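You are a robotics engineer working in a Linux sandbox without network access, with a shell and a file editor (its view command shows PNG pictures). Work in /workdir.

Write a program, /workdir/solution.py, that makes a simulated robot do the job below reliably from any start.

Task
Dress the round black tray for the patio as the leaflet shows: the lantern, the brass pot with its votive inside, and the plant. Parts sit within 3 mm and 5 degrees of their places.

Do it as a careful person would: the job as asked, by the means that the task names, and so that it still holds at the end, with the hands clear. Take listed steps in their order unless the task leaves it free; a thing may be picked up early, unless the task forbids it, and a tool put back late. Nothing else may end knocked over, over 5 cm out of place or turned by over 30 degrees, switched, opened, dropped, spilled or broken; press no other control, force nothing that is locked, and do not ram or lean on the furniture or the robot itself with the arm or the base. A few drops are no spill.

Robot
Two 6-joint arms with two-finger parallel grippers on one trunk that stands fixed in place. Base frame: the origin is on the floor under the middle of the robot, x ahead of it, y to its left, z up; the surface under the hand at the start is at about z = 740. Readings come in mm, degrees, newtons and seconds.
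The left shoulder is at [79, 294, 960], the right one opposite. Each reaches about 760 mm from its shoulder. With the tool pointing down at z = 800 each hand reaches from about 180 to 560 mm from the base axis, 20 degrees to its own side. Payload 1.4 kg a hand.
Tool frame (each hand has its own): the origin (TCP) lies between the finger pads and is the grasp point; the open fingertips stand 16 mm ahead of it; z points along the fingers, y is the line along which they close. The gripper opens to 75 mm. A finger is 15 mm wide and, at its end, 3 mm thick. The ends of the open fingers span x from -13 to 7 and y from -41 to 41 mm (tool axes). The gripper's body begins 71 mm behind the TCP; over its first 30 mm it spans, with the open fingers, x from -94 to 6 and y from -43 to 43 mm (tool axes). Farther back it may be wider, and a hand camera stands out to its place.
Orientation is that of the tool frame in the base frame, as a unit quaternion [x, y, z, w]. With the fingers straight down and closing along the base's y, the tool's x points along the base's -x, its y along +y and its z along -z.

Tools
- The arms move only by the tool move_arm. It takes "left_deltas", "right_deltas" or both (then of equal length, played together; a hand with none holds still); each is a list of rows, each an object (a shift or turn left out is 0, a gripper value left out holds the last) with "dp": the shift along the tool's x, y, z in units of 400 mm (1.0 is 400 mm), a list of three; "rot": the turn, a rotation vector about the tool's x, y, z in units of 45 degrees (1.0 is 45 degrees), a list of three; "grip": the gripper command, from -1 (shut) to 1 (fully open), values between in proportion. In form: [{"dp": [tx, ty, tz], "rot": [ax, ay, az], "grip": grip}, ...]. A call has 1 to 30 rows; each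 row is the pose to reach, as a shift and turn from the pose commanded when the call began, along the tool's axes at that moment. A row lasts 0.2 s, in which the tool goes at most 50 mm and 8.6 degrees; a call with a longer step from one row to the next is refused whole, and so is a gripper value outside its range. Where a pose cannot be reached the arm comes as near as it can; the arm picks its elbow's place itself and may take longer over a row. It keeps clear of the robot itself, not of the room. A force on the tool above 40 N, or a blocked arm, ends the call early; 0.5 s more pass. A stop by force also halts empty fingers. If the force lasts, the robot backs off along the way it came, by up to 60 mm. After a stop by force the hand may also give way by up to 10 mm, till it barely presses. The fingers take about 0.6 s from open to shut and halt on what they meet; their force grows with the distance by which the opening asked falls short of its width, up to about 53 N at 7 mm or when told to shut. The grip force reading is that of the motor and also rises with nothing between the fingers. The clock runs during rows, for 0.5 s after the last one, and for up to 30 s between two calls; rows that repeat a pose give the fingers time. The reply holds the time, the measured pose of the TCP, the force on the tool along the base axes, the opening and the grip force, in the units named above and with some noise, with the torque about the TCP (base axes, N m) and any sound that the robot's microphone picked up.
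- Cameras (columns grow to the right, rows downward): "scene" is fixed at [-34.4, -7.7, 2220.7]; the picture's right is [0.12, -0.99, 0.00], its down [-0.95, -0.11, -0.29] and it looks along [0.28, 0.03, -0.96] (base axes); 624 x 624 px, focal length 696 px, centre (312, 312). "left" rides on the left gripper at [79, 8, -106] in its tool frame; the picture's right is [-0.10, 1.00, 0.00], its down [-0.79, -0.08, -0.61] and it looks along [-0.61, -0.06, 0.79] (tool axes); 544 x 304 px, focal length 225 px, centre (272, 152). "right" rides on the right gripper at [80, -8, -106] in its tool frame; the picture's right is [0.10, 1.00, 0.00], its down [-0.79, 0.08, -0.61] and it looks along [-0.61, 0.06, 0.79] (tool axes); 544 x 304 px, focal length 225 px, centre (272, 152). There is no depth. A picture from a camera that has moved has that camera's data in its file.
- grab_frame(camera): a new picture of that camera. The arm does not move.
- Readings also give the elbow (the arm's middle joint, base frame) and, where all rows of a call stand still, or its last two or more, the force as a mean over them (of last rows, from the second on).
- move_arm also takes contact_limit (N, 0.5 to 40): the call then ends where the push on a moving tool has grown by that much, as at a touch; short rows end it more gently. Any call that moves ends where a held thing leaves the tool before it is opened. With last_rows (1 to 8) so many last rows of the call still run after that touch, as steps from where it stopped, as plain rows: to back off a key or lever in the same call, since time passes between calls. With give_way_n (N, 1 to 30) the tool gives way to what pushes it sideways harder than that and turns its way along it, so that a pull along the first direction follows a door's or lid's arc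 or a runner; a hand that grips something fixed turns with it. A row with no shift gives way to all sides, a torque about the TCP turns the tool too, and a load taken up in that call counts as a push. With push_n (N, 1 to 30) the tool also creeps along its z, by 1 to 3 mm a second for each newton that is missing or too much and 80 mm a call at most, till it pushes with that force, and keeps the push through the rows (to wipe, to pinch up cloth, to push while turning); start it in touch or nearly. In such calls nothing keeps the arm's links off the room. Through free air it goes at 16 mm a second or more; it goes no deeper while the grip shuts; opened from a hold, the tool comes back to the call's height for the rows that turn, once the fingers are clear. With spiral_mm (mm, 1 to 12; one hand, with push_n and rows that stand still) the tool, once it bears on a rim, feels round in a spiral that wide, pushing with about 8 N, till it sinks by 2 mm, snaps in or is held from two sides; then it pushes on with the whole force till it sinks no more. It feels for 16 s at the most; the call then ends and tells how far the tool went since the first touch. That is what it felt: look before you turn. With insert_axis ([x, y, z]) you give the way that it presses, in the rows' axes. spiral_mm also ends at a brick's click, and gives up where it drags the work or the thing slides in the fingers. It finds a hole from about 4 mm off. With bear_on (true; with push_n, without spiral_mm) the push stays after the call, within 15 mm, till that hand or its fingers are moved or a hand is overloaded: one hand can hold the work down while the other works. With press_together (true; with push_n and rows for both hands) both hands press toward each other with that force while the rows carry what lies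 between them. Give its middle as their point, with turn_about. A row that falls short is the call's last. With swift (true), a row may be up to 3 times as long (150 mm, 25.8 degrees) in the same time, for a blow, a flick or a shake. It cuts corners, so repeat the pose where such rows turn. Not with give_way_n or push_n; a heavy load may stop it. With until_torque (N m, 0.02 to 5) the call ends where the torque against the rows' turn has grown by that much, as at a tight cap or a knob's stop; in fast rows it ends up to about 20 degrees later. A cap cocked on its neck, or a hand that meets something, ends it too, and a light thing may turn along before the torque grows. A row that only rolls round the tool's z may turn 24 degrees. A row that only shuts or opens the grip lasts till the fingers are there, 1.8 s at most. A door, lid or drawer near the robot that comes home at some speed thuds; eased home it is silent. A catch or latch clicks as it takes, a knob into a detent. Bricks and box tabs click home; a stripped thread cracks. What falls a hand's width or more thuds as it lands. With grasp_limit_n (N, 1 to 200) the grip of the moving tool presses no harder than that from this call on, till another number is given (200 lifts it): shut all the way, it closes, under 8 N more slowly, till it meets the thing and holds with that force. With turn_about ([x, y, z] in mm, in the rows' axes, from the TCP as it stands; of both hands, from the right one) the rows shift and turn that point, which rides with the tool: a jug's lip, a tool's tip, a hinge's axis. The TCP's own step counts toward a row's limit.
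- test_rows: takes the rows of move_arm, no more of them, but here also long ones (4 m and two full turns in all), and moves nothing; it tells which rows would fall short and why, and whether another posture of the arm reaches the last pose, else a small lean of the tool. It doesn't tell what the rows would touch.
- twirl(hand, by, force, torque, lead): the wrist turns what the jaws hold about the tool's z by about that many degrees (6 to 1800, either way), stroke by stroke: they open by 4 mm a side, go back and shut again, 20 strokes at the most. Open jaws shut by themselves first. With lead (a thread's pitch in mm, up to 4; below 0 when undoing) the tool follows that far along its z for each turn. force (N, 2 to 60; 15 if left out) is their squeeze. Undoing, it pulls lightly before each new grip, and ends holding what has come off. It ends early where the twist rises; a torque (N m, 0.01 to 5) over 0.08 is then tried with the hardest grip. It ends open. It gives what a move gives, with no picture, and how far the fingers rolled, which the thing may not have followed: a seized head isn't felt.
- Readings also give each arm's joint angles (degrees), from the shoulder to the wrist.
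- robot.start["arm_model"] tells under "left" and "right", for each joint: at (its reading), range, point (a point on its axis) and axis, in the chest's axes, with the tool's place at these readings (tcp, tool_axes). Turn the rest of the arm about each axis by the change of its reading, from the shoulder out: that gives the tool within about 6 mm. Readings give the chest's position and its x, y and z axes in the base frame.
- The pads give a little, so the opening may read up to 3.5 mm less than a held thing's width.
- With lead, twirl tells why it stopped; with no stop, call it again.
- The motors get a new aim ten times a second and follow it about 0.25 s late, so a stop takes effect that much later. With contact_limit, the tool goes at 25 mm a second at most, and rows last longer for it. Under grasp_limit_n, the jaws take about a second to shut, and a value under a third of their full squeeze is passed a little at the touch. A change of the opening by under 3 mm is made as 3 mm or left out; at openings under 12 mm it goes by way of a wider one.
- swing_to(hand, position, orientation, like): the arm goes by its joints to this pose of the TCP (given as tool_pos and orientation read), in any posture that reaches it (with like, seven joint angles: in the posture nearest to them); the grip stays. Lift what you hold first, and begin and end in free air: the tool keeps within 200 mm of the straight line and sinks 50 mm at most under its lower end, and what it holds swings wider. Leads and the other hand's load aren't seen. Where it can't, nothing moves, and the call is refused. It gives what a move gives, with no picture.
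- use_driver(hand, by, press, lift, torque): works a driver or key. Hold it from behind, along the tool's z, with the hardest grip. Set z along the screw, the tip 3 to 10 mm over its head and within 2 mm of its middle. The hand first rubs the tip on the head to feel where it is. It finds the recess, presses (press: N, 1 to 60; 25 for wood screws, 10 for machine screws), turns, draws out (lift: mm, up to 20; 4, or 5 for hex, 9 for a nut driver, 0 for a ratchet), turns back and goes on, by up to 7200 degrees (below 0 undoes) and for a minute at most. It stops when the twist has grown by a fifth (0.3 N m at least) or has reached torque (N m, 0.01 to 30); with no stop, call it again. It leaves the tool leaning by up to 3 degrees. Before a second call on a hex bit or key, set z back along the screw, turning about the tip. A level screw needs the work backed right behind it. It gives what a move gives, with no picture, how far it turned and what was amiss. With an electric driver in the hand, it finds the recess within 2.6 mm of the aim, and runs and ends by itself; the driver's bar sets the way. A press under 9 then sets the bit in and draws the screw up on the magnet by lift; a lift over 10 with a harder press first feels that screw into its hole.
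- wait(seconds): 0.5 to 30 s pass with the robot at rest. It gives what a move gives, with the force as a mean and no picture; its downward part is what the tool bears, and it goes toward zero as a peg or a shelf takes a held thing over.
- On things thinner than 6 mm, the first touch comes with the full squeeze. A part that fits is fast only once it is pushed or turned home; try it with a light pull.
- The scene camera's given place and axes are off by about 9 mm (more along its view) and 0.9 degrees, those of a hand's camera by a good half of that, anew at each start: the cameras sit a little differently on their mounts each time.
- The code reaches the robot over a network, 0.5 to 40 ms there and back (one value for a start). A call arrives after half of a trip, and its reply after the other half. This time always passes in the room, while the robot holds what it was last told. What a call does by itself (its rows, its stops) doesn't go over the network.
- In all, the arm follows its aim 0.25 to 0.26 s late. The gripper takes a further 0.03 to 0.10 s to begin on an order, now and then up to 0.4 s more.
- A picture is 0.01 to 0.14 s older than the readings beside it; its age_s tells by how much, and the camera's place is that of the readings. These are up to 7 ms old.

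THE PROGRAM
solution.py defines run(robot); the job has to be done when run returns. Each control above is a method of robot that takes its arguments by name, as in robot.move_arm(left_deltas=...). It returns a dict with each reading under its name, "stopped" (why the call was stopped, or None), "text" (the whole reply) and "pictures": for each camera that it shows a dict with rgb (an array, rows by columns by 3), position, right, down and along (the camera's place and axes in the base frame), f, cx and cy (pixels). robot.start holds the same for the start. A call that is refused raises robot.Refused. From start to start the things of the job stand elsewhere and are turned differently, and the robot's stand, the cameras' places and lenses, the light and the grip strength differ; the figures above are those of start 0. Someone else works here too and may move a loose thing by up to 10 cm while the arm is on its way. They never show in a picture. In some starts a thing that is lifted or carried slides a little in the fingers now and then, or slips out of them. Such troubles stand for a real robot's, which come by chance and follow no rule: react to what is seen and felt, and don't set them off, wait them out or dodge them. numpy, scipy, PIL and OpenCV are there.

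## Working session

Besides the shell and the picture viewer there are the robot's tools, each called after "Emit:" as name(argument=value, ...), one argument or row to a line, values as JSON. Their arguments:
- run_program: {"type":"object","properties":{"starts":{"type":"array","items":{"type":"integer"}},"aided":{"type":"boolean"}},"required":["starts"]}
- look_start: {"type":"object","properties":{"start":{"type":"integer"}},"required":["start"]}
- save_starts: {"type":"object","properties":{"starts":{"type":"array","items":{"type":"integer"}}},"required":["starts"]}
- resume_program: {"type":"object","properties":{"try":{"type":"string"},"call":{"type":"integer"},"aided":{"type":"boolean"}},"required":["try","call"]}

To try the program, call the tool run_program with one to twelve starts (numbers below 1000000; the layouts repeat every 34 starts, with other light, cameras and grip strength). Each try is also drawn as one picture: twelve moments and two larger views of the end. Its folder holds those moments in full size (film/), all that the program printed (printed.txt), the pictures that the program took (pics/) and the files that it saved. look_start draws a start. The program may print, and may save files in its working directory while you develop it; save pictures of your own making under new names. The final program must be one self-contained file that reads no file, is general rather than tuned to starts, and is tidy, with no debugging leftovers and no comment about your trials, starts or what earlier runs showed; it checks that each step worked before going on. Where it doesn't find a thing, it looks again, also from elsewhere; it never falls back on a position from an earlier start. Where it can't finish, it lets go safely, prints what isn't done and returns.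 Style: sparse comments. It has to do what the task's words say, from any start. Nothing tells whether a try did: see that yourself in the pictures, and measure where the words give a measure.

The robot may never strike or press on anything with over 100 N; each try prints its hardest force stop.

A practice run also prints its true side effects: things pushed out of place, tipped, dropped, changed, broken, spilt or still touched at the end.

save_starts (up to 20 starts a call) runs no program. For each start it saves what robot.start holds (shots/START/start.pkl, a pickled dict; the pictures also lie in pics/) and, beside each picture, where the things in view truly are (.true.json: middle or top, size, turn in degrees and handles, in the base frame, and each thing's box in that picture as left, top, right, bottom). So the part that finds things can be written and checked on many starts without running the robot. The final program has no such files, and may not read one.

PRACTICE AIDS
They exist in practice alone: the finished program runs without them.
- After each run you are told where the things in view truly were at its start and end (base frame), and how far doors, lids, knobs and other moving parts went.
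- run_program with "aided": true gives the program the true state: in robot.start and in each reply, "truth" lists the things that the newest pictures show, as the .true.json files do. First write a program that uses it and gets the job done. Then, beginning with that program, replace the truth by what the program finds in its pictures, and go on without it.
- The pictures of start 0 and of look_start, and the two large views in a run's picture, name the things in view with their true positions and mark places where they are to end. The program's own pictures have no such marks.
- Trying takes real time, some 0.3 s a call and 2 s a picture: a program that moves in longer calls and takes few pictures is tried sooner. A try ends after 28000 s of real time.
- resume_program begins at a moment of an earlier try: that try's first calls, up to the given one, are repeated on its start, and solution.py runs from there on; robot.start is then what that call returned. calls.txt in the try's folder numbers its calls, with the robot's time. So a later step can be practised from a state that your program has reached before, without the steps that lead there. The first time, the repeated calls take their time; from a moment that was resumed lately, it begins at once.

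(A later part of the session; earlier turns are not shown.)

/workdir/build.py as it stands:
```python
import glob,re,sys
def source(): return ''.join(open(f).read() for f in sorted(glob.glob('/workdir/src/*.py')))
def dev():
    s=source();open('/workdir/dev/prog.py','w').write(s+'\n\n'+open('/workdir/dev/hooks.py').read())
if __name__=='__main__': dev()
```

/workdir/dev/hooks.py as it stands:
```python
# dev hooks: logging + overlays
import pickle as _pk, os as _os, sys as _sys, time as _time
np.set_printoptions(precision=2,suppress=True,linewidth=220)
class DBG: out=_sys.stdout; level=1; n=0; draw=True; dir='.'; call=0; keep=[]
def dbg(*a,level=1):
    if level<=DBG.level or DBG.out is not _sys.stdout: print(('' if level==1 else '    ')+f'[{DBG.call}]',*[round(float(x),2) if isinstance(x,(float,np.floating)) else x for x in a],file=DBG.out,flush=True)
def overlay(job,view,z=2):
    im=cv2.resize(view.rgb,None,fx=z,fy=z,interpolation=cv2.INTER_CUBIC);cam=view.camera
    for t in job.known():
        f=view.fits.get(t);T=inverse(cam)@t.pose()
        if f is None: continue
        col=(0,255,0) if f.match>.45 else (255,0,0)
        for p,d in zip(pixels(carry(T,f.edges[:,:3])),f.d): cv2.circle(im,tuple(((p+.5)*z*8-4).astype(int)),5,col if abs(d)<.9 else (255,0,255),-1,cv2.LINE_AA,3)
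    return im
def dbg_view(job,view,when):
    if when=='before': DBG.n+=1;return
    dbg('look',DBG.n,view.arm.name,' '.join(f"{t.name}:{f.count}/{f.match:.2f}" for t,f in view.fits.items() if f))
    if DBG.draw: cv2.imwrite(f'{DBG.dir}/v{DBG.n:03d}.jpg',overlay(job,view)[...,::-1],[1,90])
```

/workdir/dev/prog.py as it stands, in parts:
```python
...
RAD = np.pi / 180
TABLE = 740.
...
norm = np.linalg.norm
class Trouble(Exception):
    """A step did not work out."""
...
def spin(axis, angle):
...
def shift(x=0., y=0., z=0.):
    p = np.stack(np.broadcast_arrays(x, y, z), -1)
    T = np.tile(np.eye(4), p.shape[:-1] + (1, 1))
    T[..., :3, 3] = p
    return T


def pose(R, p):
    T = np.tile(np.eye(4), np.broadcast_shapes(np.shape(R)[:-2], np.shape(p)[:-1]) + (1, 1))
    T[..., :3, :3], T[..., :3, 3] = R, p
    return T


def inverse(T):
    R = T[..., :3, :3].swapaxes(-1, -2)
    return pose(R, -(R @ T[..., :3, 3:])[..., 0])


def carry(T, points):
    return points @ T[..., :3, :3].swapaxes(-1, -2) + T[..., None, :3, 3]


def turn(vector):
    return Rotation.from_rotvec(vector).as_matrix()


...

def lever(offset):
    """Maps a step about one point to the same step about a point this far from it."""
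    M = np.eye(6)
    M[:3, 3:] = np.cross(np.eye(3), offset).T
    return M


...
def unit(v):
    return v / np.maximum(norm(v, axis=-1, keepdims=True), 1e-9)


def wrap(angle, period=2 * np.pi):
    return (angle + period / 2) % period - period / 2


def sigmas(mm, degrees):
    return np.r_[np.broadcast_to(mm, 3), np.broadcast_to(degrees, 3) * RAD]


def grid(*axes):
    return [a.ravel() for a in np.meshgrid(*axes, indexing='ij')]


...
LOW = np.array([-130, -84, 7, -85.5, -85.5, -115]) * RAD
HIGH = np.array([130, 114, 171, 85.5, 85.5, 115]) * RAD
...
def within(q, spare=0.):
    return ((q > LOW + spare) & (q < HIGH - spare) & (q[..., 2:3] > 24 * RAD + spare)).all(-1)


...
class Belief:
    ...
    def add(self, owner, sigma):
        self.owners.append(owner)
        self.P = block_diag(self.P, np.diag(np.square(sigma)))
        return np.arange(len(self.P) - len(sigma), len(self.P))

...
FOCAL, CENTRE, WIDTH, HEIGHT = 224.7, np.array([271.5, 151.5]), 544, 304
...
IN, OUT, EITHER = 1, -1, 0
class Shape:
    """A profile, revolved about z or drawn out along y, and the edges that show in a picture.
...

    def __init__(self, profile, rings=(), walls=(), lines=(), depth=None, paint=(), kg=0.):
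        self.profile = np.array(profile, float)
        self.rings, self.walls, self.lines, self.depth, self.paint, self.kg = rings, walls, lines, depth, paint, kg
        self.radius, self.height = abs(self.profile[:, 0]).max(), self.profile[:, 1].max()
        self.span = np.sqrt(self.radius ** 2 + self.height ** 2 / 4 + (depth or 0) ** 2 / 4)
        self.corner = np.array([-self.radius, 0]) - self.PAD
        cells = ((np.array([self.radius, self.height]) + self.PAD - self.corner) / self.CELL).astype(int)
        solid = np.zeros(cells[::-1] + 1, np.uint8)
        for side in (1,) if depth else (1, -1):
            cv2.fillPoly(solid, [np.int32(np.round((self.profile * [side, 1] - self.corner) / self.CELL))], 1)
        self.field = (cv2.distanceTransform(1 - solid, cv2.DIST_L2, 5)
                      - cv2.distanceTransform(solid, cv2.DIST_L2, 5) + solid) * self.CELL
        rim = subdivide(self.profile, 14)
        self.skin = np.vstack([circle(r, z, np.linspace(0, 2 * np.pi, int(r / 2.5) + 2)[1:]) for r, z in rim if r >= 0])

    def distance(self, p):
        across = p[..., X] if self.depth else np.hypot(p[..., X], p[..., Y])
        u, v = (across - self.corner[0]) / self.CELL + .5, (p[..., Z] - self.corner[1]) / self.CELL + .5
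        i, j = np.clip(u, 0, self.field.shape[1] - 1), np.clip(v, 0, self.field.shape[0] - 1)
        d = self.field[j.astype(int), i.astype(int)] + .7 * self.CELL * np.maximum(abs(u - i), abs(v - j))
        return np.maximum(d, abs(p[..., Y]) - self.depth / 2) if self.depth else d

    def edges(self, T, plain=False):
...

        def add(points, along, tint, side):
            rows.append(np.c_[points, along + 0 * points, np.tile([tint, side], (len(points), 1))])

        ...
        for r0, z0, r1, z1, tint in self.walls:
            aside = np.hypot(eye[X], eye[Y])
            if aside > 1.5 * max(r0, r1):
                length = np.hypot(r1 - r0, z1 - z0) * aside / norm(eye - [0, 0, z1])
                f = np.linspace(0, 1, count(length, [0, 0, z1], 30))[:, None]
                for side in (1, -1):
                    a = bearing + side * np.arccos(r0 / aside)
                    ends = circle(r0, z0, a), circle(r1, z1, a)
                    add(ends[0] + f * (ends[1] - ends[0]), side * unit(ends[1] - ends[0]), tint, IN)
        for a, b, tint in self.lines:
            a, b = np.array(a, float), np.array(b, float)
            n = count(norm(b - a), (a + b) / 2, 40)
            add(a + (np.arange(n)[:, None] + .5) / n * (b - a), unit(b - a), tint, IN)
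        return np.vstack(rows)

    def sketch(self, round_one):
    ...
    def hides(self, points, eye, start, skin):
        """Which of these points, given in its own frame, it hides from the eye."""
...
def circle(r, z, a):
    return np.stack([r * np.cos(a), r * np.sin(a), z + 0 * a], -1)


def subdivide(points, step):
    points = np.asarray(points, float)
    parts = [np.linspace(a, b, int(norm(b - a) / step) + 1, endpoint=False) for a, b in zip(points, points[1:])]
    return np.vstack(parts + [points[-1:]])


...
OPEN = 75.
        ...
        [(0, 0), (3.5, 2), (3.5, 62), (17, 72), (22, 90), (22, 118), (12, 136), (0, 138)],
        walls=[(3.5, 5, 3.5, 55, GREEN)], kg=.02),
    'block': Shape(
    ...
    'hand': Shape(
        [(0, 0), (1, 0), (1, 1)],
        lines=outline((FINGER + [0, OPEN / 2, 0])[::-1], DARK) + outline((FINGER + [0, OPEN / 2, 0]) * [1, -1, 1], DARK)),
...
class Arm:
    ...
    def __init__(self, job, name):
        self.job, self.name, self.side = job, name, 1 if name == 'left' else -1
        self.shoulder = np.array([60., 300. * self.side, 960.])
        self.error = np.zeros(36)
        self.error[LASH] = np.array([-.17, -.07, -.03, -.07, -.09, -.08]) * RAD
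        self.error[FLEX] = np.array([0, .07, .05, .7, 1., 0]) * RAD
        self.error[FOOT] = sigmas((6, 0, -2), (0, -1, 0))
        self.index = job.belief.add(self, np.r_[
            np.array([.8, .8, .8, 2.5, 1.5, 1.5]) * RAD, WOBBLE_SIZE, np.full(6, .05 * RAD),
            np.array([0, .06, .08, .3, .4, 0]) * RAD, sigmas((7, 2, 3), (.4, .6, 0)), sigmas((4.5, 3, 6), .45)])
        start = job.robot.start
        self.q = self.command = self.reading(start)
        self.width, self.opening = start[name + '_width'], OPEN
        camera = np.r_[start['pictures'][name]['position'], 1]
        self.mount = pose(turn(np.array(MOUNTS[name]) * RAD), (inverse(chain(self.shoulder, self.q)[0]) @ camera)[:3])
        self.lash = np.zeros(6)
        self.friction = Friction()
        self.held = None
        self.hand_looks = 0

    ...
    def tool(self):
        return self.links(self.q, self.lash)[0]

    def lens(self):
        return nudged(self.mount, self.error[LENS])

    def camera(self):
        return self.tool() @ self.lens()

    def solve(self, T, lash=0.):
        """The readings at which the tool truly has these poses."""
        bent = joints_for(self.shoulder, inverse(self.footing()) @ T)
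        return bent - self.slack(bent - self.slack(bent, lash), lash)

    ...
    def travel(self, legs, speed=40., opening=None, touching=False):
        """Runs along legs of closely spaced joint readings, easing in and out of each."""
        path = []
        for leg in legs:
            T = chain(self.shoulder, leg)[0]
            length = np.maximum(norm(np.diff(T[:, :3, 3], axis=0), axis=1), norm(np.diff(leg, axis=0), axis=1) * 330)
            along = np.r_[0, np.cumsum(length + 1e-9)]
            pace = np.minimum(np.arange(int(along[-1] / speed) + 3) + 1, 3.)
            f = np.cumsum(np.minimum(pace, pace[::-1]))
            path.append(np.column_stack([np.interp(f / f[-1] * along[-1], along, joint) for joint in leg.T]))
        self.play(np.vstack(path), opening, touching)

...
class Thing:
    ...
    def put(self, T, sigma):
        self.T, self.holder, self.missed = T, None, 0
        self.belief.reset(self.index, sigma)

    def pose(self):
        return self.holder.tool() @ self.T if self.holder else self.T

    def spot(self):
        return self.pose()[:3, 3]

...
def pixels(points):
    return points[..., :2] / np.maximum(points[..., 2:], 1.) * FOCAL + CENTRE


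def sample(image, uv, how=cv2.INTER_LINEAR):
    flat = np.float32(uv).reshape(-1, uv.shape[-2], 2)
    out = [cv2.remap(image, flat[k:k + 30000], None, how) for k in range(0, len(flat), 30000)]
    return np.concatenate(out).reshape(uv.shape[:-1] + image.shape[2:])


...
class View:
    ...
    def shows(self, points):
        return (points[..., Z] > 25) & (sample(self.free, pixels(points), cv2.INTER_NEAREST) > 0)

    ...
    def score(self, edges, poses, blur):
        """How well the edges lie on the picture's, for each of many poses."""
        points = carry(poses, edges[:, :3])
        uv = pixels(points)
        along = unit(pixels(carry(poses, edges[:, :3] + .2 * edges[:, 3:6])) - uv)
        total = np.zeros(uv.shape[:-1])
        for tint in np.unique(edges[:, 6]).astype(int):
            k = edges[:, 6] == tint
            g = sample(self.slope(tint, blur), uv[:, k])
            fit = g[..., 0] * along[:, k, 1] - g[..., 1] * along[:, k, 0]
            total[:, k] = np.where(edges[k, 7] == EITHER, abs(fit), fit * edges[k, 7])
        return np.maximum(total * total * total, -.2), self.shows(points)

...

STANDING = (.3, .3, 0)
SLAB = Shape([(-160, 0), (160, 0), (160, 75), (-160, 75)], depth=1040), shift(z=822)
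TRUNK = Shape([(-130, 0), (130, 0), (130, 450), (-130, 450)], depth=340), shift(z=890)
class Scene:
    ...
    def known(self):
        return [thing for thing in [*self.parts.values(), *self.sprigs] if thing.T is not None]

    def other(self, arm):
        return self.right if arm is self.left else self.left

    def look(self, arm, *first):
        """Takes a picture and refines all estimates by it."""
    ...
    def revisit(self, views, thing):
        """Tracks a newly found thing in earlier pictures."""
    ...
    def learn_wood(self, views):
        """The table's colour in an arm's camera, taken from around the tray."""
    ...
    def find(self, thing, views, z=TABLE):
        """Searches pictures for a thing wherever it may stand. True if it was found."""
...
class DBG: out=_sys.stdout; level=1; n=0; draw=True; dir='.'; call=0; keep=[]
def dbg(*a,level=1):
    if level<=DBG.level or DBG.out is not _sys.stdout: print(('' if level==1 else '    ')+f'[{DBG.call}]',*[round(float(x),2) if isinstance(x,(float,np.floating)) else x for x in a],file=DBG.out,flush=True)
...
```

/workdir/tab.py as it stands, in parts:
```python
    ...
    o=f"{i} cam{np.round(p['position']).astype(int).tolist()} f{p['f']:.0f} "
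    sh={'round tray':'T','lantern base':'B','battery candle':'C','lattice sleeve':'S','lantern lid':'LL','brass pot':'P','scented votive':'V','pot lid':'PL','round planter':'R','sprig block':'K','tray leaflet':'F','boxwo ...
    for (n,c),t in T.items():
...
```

```bash
cd /workdir
sed -i 's/sigmas((6, 0, -2), (0, -1, 0))/sigmas((9, 0, -3), (0, -1, 0))/' src/c_arm.py
cat >> src/e_scene.py <<'E'

    def greenery(self, view):
        """How green each pixel is, and the height of what may hide a sprig there."""
        rgb = cv2.GaussianBlur(np.float32(view.rgb), (0, 0), .8) * np.float32([.62, .44, .28] / self.wood[view.arm])
        red, green, blue = cv2.split(rgb)
        excess = (green - np.maximum(red, blue)) / (green + red + .03)
        cover = np.where(view.free > 0, 0, 2000).astype(np.float32)
        back = inverse(view.camera)
        solids = [(thing.shape, thing.pose()) for thing in self.known() if thing.name not in ('tray', 'sprig', 'leaflet')]
        for shape, T in solids + [SLAB]:
            points = carry(T, shape.skin)
            seen = carry(back, points)
            seen = seen[seen[:, Z] > 15]
            if len(seen) > 2:
                inside = cv2.fillConvexPoly(np.zeros_like(view.free), cv2.convexHull(np.int32(pixels(seen))), 1)
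                cover = np.maximum(cover, np.float32(inside * points[:, Z].max()))
                if shape is self.planter.shape:
                    excess -= .08 * inside
        return np.clip((excess - .005) / .09, 0, 1) * view.free, cover

    @staticmethod
    def sprig_score(maps, middles, axes):
        """How well sprigs fit the pictures, given the middle of their leaves and the way their tops point."""
        total, weight = np.zeros((2, 4, len(middles)))
        for view, (green, cover) in maps:
            eye = view.camera[:3, 3]
            across = unit(np.cross(axes, eye - middles))
            points = middles[:, None] + SPRIG_PROBES[:, :1] * across[:, None] + (SPRIG_PROBES[:, 1:2] - LEAVES) * axes[:, None]
            seen = carry(inverse(view.camera), points)
            uv = pixels(seen)
            value = sample(green, uv)
            counts = view.shows(seen) & ((value > .5) | (sample(cover, uv, cv2.INTER_NEAREST) < points[..., Z]))
            near = np.clip(400 / norm(eye - middles, axis=1), 0, 1.3) ** 2
            for k in range(4):
                group = SPRIG_PROBES[:, 2] == k
                total[k] += near * (value * counts)[:, group].mean(1)
                weight[k] += near * counts[:, group].mean(1)
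        leaves, stem, by_leaves, by_stem = total / (weight + .12)
        low = np.minimum(middles[:, Z] - 21 - 12 * abs(axes[:, Z]), middles[:, Z] - LEAVES * axes[:, Z] - 3) - TABLE
        return leaves * (.6 + .6 * stem - .35 * by_stem - .3 * by_leaves) - .015 * np.maximum(-low, 0) - .003 * np.clip(low, 0, 20)

    def find_sprigs(self, views, sprigs):
        """Searches pictures for these sprigs; those that do not show become unknown."""
        maps = [(view, self.greenery(view)) for view in views]
        random = np.random.default_rng(0)
        spots = np.column_stack(grid(np.arange(130, 870, 7.), np.arange(-700, 330, 7.), TABLE + np.array([22, 40, 62, 106])))
        heading, rise = grid(np.arange(0, 360, 8) * RAD, np.array([0, 18, -18, 38]) * RAD)
        ways = np.vstack([circle(np.cos(rise), np.sin(rise), heading), [0, 0, 1]])

        def erase(sprig):
            for view, (green, cover) in maps:
                seen = carry(inverse(view.camera) @ sprig.pose(), sprig.shape.skin * [1.1, 1.1, 1])
                for part in (seen[sprig.shape.skin[:, Z] > 60], seen[sprig.shape.skin[:, Z] < 65]):
                    if part[:, Z].min() > 15:
                        hull = cv2.convexHull(np.int32(pixels(part)))
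                        cv2.fillConvexPoly(green, hull, 0)
                        cv2.fillConvexPoly(cover, hull, 2000)

        for sprig in self.sprigs:
            if sprig in sprigs:
                sprig.T = sprig.holder = None
            elif sprig.T is not None:
                erase(sprig)
        for sprig in sprigs:
            total, weight = 0, .3
            for view, (green, cover) in maps:
                seen = carry(inverse(view.camera), spots)
                value = sample(cv2.blur(green, (7, 7)), pixels(seen))
                counts = view.shows(seen) & ((value > .4) | (sample(cover, pixels(seen), cv2.INTER_NEAREST) < spots[:, Z]))
                total, weight = total + value * counts, weight + counts
            likely = total / weight - .001 * (spots[:, Z] - TABLE)
            middles = spots[np.argsort(-likely)[:400]][random.permutation(400)[:110]]
            middles, axes = np.repeat(middles, len(ways), 0), np.tile(ways, (len(middles), 1))
            for mm, share, keep in ((5, .12, 25), (3, .07, 10), (2, .04, 4), (1, .02, 1)):
                best = np.argsort(-self.sprig_score(maps, middles, axes))[:keep].repeat(1500 // keep)
                middles = middles[best] + random.normal(size=(len(best), 3)) * mm
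                axes = unit(axes[best] + random.normal(size=(len(best), 3)) * share)
            scores = self.sprig_score(maps, middles, axes)
            k = scores.argmax()
            dbg('sprig', middles[k] - 32 * axes[k], axes[k], scores[k])
            if scores[k] < .5:
                return
            sprig.put(along(axes[k], middles[k] - LEAVES * axes[k]), sigmas(4, 3))
            self.revisit(views, sprig)
            erase(sprig)
E
python - <<'E'
s=open('/workdir/src/e_scene.py').read()
s=s.replace("STANDING = (.3, .3, 0)\n","""LEAVES = 101.
SPRIG_PROBES = np.array(
    [(r, z, 0) for r, z in ((0, 72), (0, 86), (0, 101), (0, 116), (0, 130), (12, 85), (-12, 85), (13, 102), (-13, 102), (11, 119), (-11, 119))]
    + [(0, z, 1) for z in (4, 12, 20, 28, 36, 44, 52)]
    + [(r, z, 2) for r, z in ((28, 85), (-28, 85), (28, 115), (-28, 115), (0, 145), (14, 141), (-14, 141))]
    + [(r, z, 3) for r, z in ((0, -6), (9, 15), (-9, 15), (9, 35), (-9, 35), (12, 54), (-12, 54))], float)
""")
open('/workdir/src/e_scene.py','w').write(s)
s=open('/workdir/src/a_geom.py').read()
s=s.replace('''def lever(offset):''','''def along(axis, origin):
    """A pose whose z is this axis, with its y level."""
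    return shift(*origin) @ spin(Z, np.arctan2(axis[Y], axis[X])) @ spin(Y, np.arccos(np.clip(axis[Z], -1, 1)))


def lever(offset):''')
open('/workdir/src/a_geom.py','w').write(s)
s=open('/workdir/src/b_shapes.py').read()
s=s.replace("""        rim = subdivide(self.profile, 14)
        self.skin = np.vstack([circle(r, z, np.linspace(0, 2 * np.pi, int(r / 2.5) + 2)[1:]) for r, z in rim if r >= 0])
""","""        if depth:
            self.skin = np.array([(x, y, z) for x, z in subdivide(self.profile, 40) for y in np.linspace(-depth / 2, depth / 2, 15)])
        else:
            hull = cv2.convexHull(np.float32(np.vstack([self.profile, self.profile * [0, 1]])))[:, 0]
            rim = subdivide(self.profile if self.profile[1, 0] < 5 else np.vstack([hull, hull[:1]]), 22)
            self.skin = np.vstack([circle(r, z, np.linspace(0, 2 * np.pi, int(r / 3) + 4)[1:]) for r, z in rim if r > 2])
""")
s=s.replace("""                    add(ends[0] + f * (ends[1] - ends[0]), side * unit(ends[1] - ends[0]), tint, IN)
""","""                    add(ends[0] + f * (ends[1] - ends[0]), side * unit(ends[1] - ends[0]), tint, IN)
                if self.tip:
                    across = circle(1, 0, bearing + np.pi / 2)
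                    down, a = np.cross(across, unit(eye)), np.linspace(-1.1, 1.1, 6)[:, None]
                    down *= -np.sign(down[Z])
                    add([0, 0, r0] + r0 * (down * np.cos(a) + across * np.sin(a)), across * np.cos(a) - down * np.sin(a), tint, IN)
""")
s=s.replace("paint=(), kg=0.):","paint=(), kg=0., tip=False):").replace("        self.radius, self.height =","        self.tip = tip\n        self.radius, self.height =").replace("GREEN)], kg=.02)","GREEN)], kg=.02, tip=True)")
s=s.replace("[(0, 0), (1, 0), (1, 1)],","[(0, 0), (9, 0), (9, 9)],")
s=s.replace("def add(points, along, tint, side):\n            rows.append(np.c_[points, along + 0","def add(points, way, tint, side):\n            rows.append(np.c_[points, way + 0")
open('/workdir/src/b_shapes.py','w').write(s)
s=open('/workdir/src/d_vision.py').read()
s=s.replace("along = unit","way = unit").replace("along[:","way[:")
open('/workdir/src/d_vision.py','w').write(s)
s=open('/workdir/src/c_arm.py').read()
s=s.replace("along = np.r_","way = np.r_").replace("along[-1]","way[-1]").replace(", along, joint",", way, joint")
open('/workdir/src/c_arm.py','w').write(s)
E
cat > src/f_plan.py <<'E'


# ---------------------------------------------------------------- planning

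FINGER_CUTS = ((16, -4.5, 6, 2.5), (9, -10, 7.5, 3), (1, -17, 8, 3.8), (-8, -23, 9, 5), (-17, -29, 9.5, 6.3),
               (-28, -36, 10.5, 10), (-40, -48, 11.5, 14), (-52, -68, 12.5, 18), (-62, -94, 14, 18))
FINGER_DOTS = np.array([(x, y, z) for z, back, front, thick in FINGER_CUTS
                        for x in np.linspace(back, front, int((front - back) / 22) + 2) for y in (0, thick)])
BODY_BALLS = np.array([(x, y, -76, 15) for x in (-76, -44, -8) for y in (-30, 0, 30)]
                      + [(-44, 0, z, 33) for z in (-100, -130, -160, -185)] + [(-80, 0, -100, 16)]
                      + [(x, 0, -118, 10) for x in (5, 25, 45, 62)] + [(85, 0, -115, 26)], float)
POST = Shape([(0, 0), (52, 0), (52, 110), (0, 110)])
PARKED = np.array([72, -5, 95, 80, 0, 0]) * RAD


class Planner(Scene):
    """Collision-free moves and places to look from."""

    def balls(self, arm, q, opening):
        """Centres and radii of balls that cover the hand, what it holds and the arm's links."""
        T, points, axes = arm.links(q)
        finger = FINGER_DOTS + [0, opening / 2, 0]
        local = np.vstack([BODY_BALLS[:, :3], finger, finger * [1, -1, 1]])
        links = [points[..., k, :] * (1 - f) + points[..., k + 1, :] * f
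                 for k, steps in ((1, (.45, .7)), (2, (0, .2, .4, .6, .8)), (3, (0,))) for f in steps]
        links.append(points[..., 4, :] + 55 * axes[..., 4, :])
        radii = np.r_[np.full(len(links) - 1, 46.), 38, BODY_BALLS[:, 3], np.zeros(2 * len(finger))]
        return np.concatenate([np.stack(links, -2), carry(T, local)], -2), radii, T

    def clearance(self, arm, q, opening=None, ignore=(), load=None, floor=TABLE):
        """The least distance to anything, for each row of joint readings. load: a shape and its pose in the hand."""
        centres, radii, T = self.balls(arm, q, arm.width if opening is None else opening)
        big = radii >= 15
        if load is None and arm.held:
            load = arm.held.shape, arm.held.T
        if load:
            skin = carry(T @ load[1], load[0].skin)
            centres, radii = np.concatenate([centres, skin], -2), np.r_[radii, np.zeros(skin.shape[-2])]
            big = np.r_[big, np.arange(skin.shape[-2]) % 9 == 0]
        room = (centres[..., Z] - radii).min(-1) - floor
        solids = [(thing.shape, thing.pose()) for thing in self.known() if thing.holder is not arm and thing not in ignore]
        for shape, there in solids + [SLAB, TRUNK]:
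            room = np.minimum(room, (shape.distance(carry(inverse(there), centres)) - radii).min(-1))
        post = POST.distance(centres[..., 8:, :] - arm.shoulder + [0, 0, 70]) - radii[8:]
        own = norm(centres[..., 8:, :][..., big[8:], None, :] - centres[..., None, :4, :], axis=-1) - radii[8:][big[8:], None] - 38
        theirs, sizes, _ = self.balls(self.other(arm), self.other(arm).q, OPEN)
        keep = (sizes >= 15) | (np.arange(len(sizes)) % 6 == 0)
        few = big | (np.arange(len(radii)) % 6 == 0)
        apart = norm(centres[..., few, None, :] - theirs[keep], axis=-1) - radii[few, None] - sizes[keep] - 20
        return np.min([room, post.min(-1), own.min((-1, -2)), apart.min((-1, -2))], 0)

    @staticmethod
    def leg(arm, a, b):
        """Joint readings from a to b: straight and without tipping the hand, if the arm can."""
        ends = arm.links(np.array([a, b]))[0]
        f = np.linspace(0, 1, int(max(norm(ends[1, :3, 3] - ends[0, :3, 3]) / 14, abs(b - a).max() / (4 * RAD))) + 3)[:, None]
        plain = a + f * (b - a)
        R = arm.links(plain)[0][:, :3, :3]
        up = (R @ unit(ends[0, 2, :3] * (1 - f) + ends[1, 2, :3] * f)[..., None])[..., 0]
        level = arm.solve(pose(turn(np.cross(up, [0, 0, 1])) @ R, ends[0, :3, 3] * (1 - f) + ends[1, :3, 3] * f))
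        level[[0, -1]] = a, b
        smooth = within(level[1:-1], -RAD).all() and abs(np.diff(level, axis=0)).max() < 12 * RAD
        return level if smooth else plain

    @staticmethod
    def raised(arm, q, height):
        """Readings that put the tool this much higher, as straight above as the arm can."""
        T = arm.links(q)[0]
        inward = unit((arm.shoulder - T[:3, 3]) * [1, 1, 0])
        for back in (0, 15, 40):
            higher = arm.solve(shift(*inward * back + [0, 0, height]) @ T)
            if within(higher):
                return higher
        return np.clip(q - [0, height / 450, 0, 0, 0, 0], LOW, HIGH)

    def route(self, arm, goal, opening=None, margin=14.):
        """The shortest low way to these readings that keeps clear, as a list of legs."""
        ends = np.array([arm.q, goal])
        spots = arm.links(ends)[0][:, :3, 3]
        floor = TABLE + 14
        at_ends = self.clearance(arm, ends, opening, floor=floor)
        checked = {}

        def free(a, b):
            key = a.tobytes() + b.tobytes()
            if key not in checked:
                leg = self.leg(arm, a, b)
                T = arm.links(leg)[0]
                needed = margin
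                for k in (0, 1):
                    away = np.maximum(norm(T[:, :3, 3] - spots[k], axis=1), 100 * abs(leg - ends[k]).max(1))
                    aside = norm(T[:, :2, 3] - spots[k, :2], axis=1) + 60 * abs(leg - ends[k])[:, [0, 4, 5]].max(1)
                    needed = np.minimum(needed, at_ends[k] - 2 + .08 * away + .3 * aside)
                checked[key] = leg if (self.clearance(arm, leg, opening, floor=floor) >= needed).all() else None
            return checked[key]

        def attempt(stops):
            stops = [q for k, q in enumerate(stops) if k == 0 or abs(q - stops[k - 1]).max() > 1e-4]
            legs = []
            for a, b in zip(stops, stops[1:]):
                legs.append(free(a, b))
                if legs[-1] is None:
                    return None
            return legs

        top = spots[:, Z].max()
        heights = [(0, 0)] + sorted({tuple(np.maximum(z - spots[:, Z], 0)) for z in np.r_[
            spots[:, Z].min() + np.arange(15, top - spots[:, Z].min(), 25), top + np.array([0, 15, 30, 50, 75, 105, 140, 190])]})
        stages = [[self.raised(arm, q, h) if h > 1 else q for q, h in zip(ends, pair)] for pair in heights]
        for a, b in stages:
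            legs = attempt([arm.q, a, b, goal])
            if legs is not None:
                return legs
        random = np.random.default_rng(0)
        starts = [a for a, _ in stages if attempt([arm.q, a]) is not None]
        stops = [b for _, b in stages if attempt([b, goal]) is not None]
        for k in range(260):
            a, b = starts[random.integers(len(starts))], stops[random.integers(len(stops))]
            f = random.uniform()
            via = a + f * (b - a) + random.normal(size=6) * (6 + k / 8) * RAD
            if within(via) and (not arm.held or arm.links(via)[0][2, :3] @ arm.tool()[2, :3] > .9 - k / 600):
                legs = attempt([arm.q, a, via, b, goal])
                if legs is not None:
                    return legs
        raise Trouble(f'no free way for the {arm.name} arm')

    def go(self, arm, goal, opening=None):
        """Moves to these readings, and sets the empty fingers on the way."""
        legs = self.route(arm, goal, None if opening is None else max(opening, arm.width))
        dbg('go', arm.name, len(legs), arm.links(goal)[0][:3, 3], goal / RAD, level=2)
        if legs:
            arm.travel(legs, 26. if arm.held else 42., opening)
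        elif opening is not None:
            arm.grip(opening)

    def park(self, arm):
        goal = PARKED * [arm.side, 1, 1, 1, 1, 1]
        if abs(goal - arm.q).max() > 3 * RAD:
            self.go(arm, goal, None if arm.held else OPEN)

    @staticmethod
    def strain(q):
        """A cost for postures near the joints' limits or with the arm stretched out."""
        spare = np.minimum(q - LOW, HIGH - q)
        spare[..., 2] = np.minimum(spare[..., 2], q[..., 2] - 24 * RAD)
        return (np.maximum(1 - spare / (22 * RAD), 0) ** 2).sum(-1) + .15 * (q[..., 4:] ** 2).sum(-1)

    def view_from(self, arm, spot, distance, slant=15., bearing=None, row=62, lowest=0., through=()):
        """Moves the camera to where a spot shows well above the fingers, at about this distance and slant."""
        home = np.arctan2(*(arm.shoulder - spot)[1::-1])
        d, tilt, around, roll = grid(distance * np.array([.85, 1, 1.2, 1.5]), np.arange(0, 80, 9) * RAD,
                                     np.arange(0, 360, 24) * RAD, np.array([0, -30, 30, -60, 60, -90, 90, -125, 125, 180]) * RAD)
        aimed = shift(*spot) @ spin(Z, home + around + np.pi) @ spin(Y, np.pi - tilt) @ shift(z=-d) @ spin(Z, roll + np.pi / 2)
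        tools = aimed @ spin(X, np.arctan2(row - CENTRE[1], FOCAL)) @ inverse(arm.lens())
        q = arm.solve(tools)
        cost = abs(tilt / RAD - slant) / 14 + 3.5 * abs(np.log(d / distance)) + self.strain(q) + .4 * norm(q - arm.q, axis=1)
        if bearing is not None:
            cost += 3 * np.sin(tilt) * abs(wrap(home + around - bearing))
        order = [k for k in np.argsort(cost) if within(q[k], 2 * RAD) and tools[k, Z, 3] > lowest]
        for first in range(0, len(order), 60):
            batch = np.array(order[first:first + 60])
            for k in batch[self.clearance(arm, q[batch], OPEN) > 18]:
                eye = aimed[k, :3, 3]
                probes = spot + circle(18, 0, np.arange(4) * np.pi / 2)
                solids = [(thing.shape, thing.pose()) for thing in self.known() if thing not in through] + [SLAB]
                if not any(shape.hides(carry(inverse(T), probes), (inverse(T) @ np.r_[eye, 1])[:3], 12., 1.).any() for shape, T in solids):
                    try:
                        return self.go(arm, q[k], None if arm.held else OPEN)
                    except Trouble:
                        continue
        raise Trouble(f'the {arm.name} camera finds no place to look from')
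E
cat > src/g_job.py <<'E'


# ---------------------------------------------------------------- the job

class Job(Planner):

    def survey(self, arm, spots, distance=400):
        views = []
        for x, y, slant in spots:
            self.view_from(arm, np.array([x, y, TABLE]), distance, slant, row=75, lowest=990, through=self.known())
            views.append(self.look(arm))
        return views

    def calibrate(self, arm):
        """Looks at the tray from several sides."""
        views = []
        for x, y, pitch, side, roll in ((330, 130, 0, 0, 0), (300, 150, 16, 12, 50), (330, 170, 6, -18, -50), (290, 120, 30, 0, 0)):
            swing = np.arctan2((y - 300) * arm.side, x - 60)
            T = shift(x, y * arm.side + 45, 1030) @ spin(Z, swing) @ spin(Y, np.pi - pitch * RAD)
            self.go(arm, arm.solve(T @ spin(X, side * arm.side * RAD) @ spin(Z, roll * arm.side * RAD)), OPEN)
            views.append(self.look(arm))
            if self.tray.T is None:
                self.find(self.tray, views[-1:])
        if self.tray.T is None:
            raise Trouble('the tray was not found')
        self.learn_wood(views)
        return views

    def explore(self):
        self.park(self.right)
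        views = []
        for arm in self.arms:
            near = self.calibrate(arm)
            s = arm.side
            views += near[::3] + self.survey(arm, ((660, 150 * s, 30), (630, 380 * s + 40, 25), (440, 440 * s + 40, 5), (430, 240 * s + 40, 5), (270, 360 * s + 40, 0)))
            self.park(arm)
        for name in ('leaflet', 'planter', 'sleeve', 'pot', 'lantern base', 'lantern lid', 'pot lid', 'candle', 'votive', 'block'):
            self.find(self.parts[name], views)
        self.find_sprigs(views[len(views) // 2:], self.sprigs)
E
cat > dev/harness.py <<'E'
import sys,pickle,traceback,time,os,json
import numpy as np
class Proxy:
    def __init__(s,robot,DBG): s.r=robot;s.start=robot.start;s.Refused=robot.Refused;s.log=[('start',{},robot.start)];s.D=DBG
    def __getattr__(s,n):
        def f(**k):
            r=getattr(s.r,n)(**k);s.D.call+=1;s.log.append((n,k,r));return r
        return f
def snapshot(job,name):
    r=job.robot;job.robot=None;pickle.dump(job,open(name,'wb'));job.robot=r
def harness(robot,P,body):
    P.DBG.out=open('log.txt','w');r=Proxy(robot,P.DBG);t=time.process_time()
    try: body(r)
    except Exception:
        print(traceback.format_exc()[-600:]);P.dbg(traceback.format_exc())
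    P.dbg('END cpu',time.process_time()-t,'calls',P.DBG.call)
    pickle.dump(r.log,open('log.pkl','wb'))
def report(P,job,truth):
    for t in job.known():
        c=(t.pose()@[0,0,t.shape.height/2,1])[:3] if t.name!='leaflet' else (t.pose()@[96,0,132,1])[:3]
        m=[x for x in truth if x['name'].endswith(t.name)]
        if m: x=min(m,key=lambda x:np.linalg.norm(c-x['centre']));P.dbg('REP',t.name,c,'err',c-x['centre'],'tilt',t.tilt()/P.RAD,x['tilt'])
    P.dbg('unknown',[t.name for t in [*job.parts.values(),*job.sprigs] if t.T is None])
E
cat > dev/fake.py <<'E'
# kinematic stand-in for planning tests
import pickle,json,numpy as np
from prog import *
class Fake:
    class Refused(Exception): pass
    def __init__(s,i):
        s.start=pickle.load(open(f'/workdir/shots/{i}/start.pkl','rb'));s.calls=0;s.rows=0
        s.truth={(t['name'],tuple(t['centre'])):t for c in('scene','left','right') for t in json.load(open(f'/workdir/shots/{i}/pics/000_{c}.true.json'))['things']}.values()
def fake_job(i,cls=None):
    r=Fake(i);j=(cls or Job)(r)
    for a in j.arms:
        def play(path,opening=None,touching=False,hold=1,a=a):
            assert np.isfinite(path).all()
            a.q=path[-1];r.calls+=1+len(path)//29;r.rows+=len(path)
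            if opening is not None: a.width=a.opening=opening
        def grip(o,n=200,a=a): a.width=a.opening=o;r.calls+=1
        a.play=play;a.grip=grip
    k=0
    for t in r.truth:
        n=[n for n in j.parts if t['name'].endswith(n)]
        c=np.array(t['centre'])
        if n and n[0]!='leaflet': j.parts[n[0]].put(shift(c[0],c[1],740)@spin(Z,t['yaw']*RAD),sigmas(1,1))
        elif n: j.parts['leaflet'].put(shift(c[0],c[1],740)@spin(Z,(t['yaw']+90)*RAD)@shift(-96.5),sigmas(1,1))
        elif t['name']=='boxwood sprig':
            ax=circle(np.sin(t['tilt']*RAD),np.cos(t['tilt']*RAD),t['yaw']*RAD);j.sprigs[k].put(along(ax,c-69*ax),sigmas(1,1));k+=1
    if j.parts['leaflet'].T is None: j.parts['leaflet'].put(shift(*j.tray.spot()+[225,10,0]),sigmas(1,1))
    if j.parts['block'].T is None: j.parts['block'].put(shift(*j.tray.spot()+[60,-405,0]),sigmas(1,1))
    return j
E
cat > t14.py <<'E'
import sys,time;sys.path.insert(0,'/workdir/dev')
import build;build.dev()
from fake import *
for i in (0,7,19,25):
    j=fake_job(i);t=time.time()
    j.look=lambda arm,*a:(i==0 and print(arm.name,arm.q/RAD,arm.camera()[:3,3],j.clearance(arm,arm.q)));j.find=lambda *a:0;j.learn_wood=j.find_sprigs=j.find
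    j.explore();print(i,j.robot.calls,j.robot.rows,time.time()-t)
E
python t14.py
```

```text
left [-26.15  15.27  75.45  89.49  -0.44   6.05] [ 267.35  223.55 1135.65] 21.917010745567183
left [-23.02 -10.08 101.44  74.89 -14.84  58.82] [ 288.04  303.79 1103.92] 30.818761075573136
left [-21.89   2.13  89.89  81.02  17.35 -46.06] [ 234.38  166.25 1106.96] 35.38978937153715
left [-29.48 -18.96 110.7   58.53  -4.74   7.19] [ 199.35  245.73 1082.05] 18.67157410060298
left [-21.12  36.6   57.21  64.77  10.47  69.31] [ 516.97  261.89 1096.4 ] 36.47372001807014
left [ 4.55 26.75 72.69 59.31 10.98 69.22] [ 452.45  458.1  1096.4 ] 79.56904574651244
left [ 7.65  7.03 95.72 66.35 18.13 90.98] [ 377.44  478.53 1135.08] 83.20823760455616
left [-24.55  -2.7  105.67  67.41  18.28  86.98] [ 374.29  308.5  1135.08] 22.330677722639848
left [-10.62 -17.87 116.76  82.08  18.92  83.26] [ 270.  400. 1140.] 51.666550053759835
right [38.26 27.82 57.67 94.51  0.62  6.06] [ 267.67 -133.41 1136.36] 0.6006807273773376Traceback (most recent call last):
  File "/workdir/t14.py", line 7, in <module>
    j.explore();print(i,j.robot.calls,j.robot.rows,time.time()-t)
    ~~~~~~~~~^^
  File "/workdir/dev/prog.py", line 1288, in explore
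    near = self.calibrate(arm)
  File "/workdir/dev/prog.py", line 1275, in calibrate
    self.go(arm, arm.solve(T @ spin(X, side * arm.side * RAD) @ spin(Z, roll * arm.side * RAD)), OPEN)
    ~~~~~~~^^^^^^^^^^^^^^^^^^^^^^^^^^^^^^^^^^^^^^^^^^^^^^^^^^^^^^^^^^^^^^^^^^^^^^^^^^^^^^^^^^^^^^^^^^^
  File "/workdir/dev/prog.py", line 1213, in go
    legs = self.route(arm, goal, None if opening is None else max(opening, arm.width))
  File "/workdir/dev/prog.py", line 1209, in route
    raise Trouble(f'no free way for the {arm.name} arm')
prog.Trouble: no free way for the right arm
```

```bash
cd /workdir && ls && wc -l src/*.py dev/*.py
```

```text
build.py
dev
pics
runs
shots
solution.py
src
start0
t1.py
t10.py
t11.py
t12.py
t13.py
t14.py
t2.py
t3.py
t4.py
t5.py
t6.py
t7.py
t8.py
t9.py
tab.py
tools_m.py
   195 src/a_geom.py
   181 src/b_shapes.py
   205 src/c_arm.py
   205 src/d_vision.py
   298 src/e_scene.py
   171 src/f_plan.py
    39 src/g_job.py
    59 dev/base.py
    54 dev/expl.py
    28 dev/fake.py
    98 dev/fit0.py
    23 dev/harness.py
    18 dev/hooks.py
    39 dev/kin.py
    19 dev/ov.py
  1314 dev/prog.py
  2946 total
```

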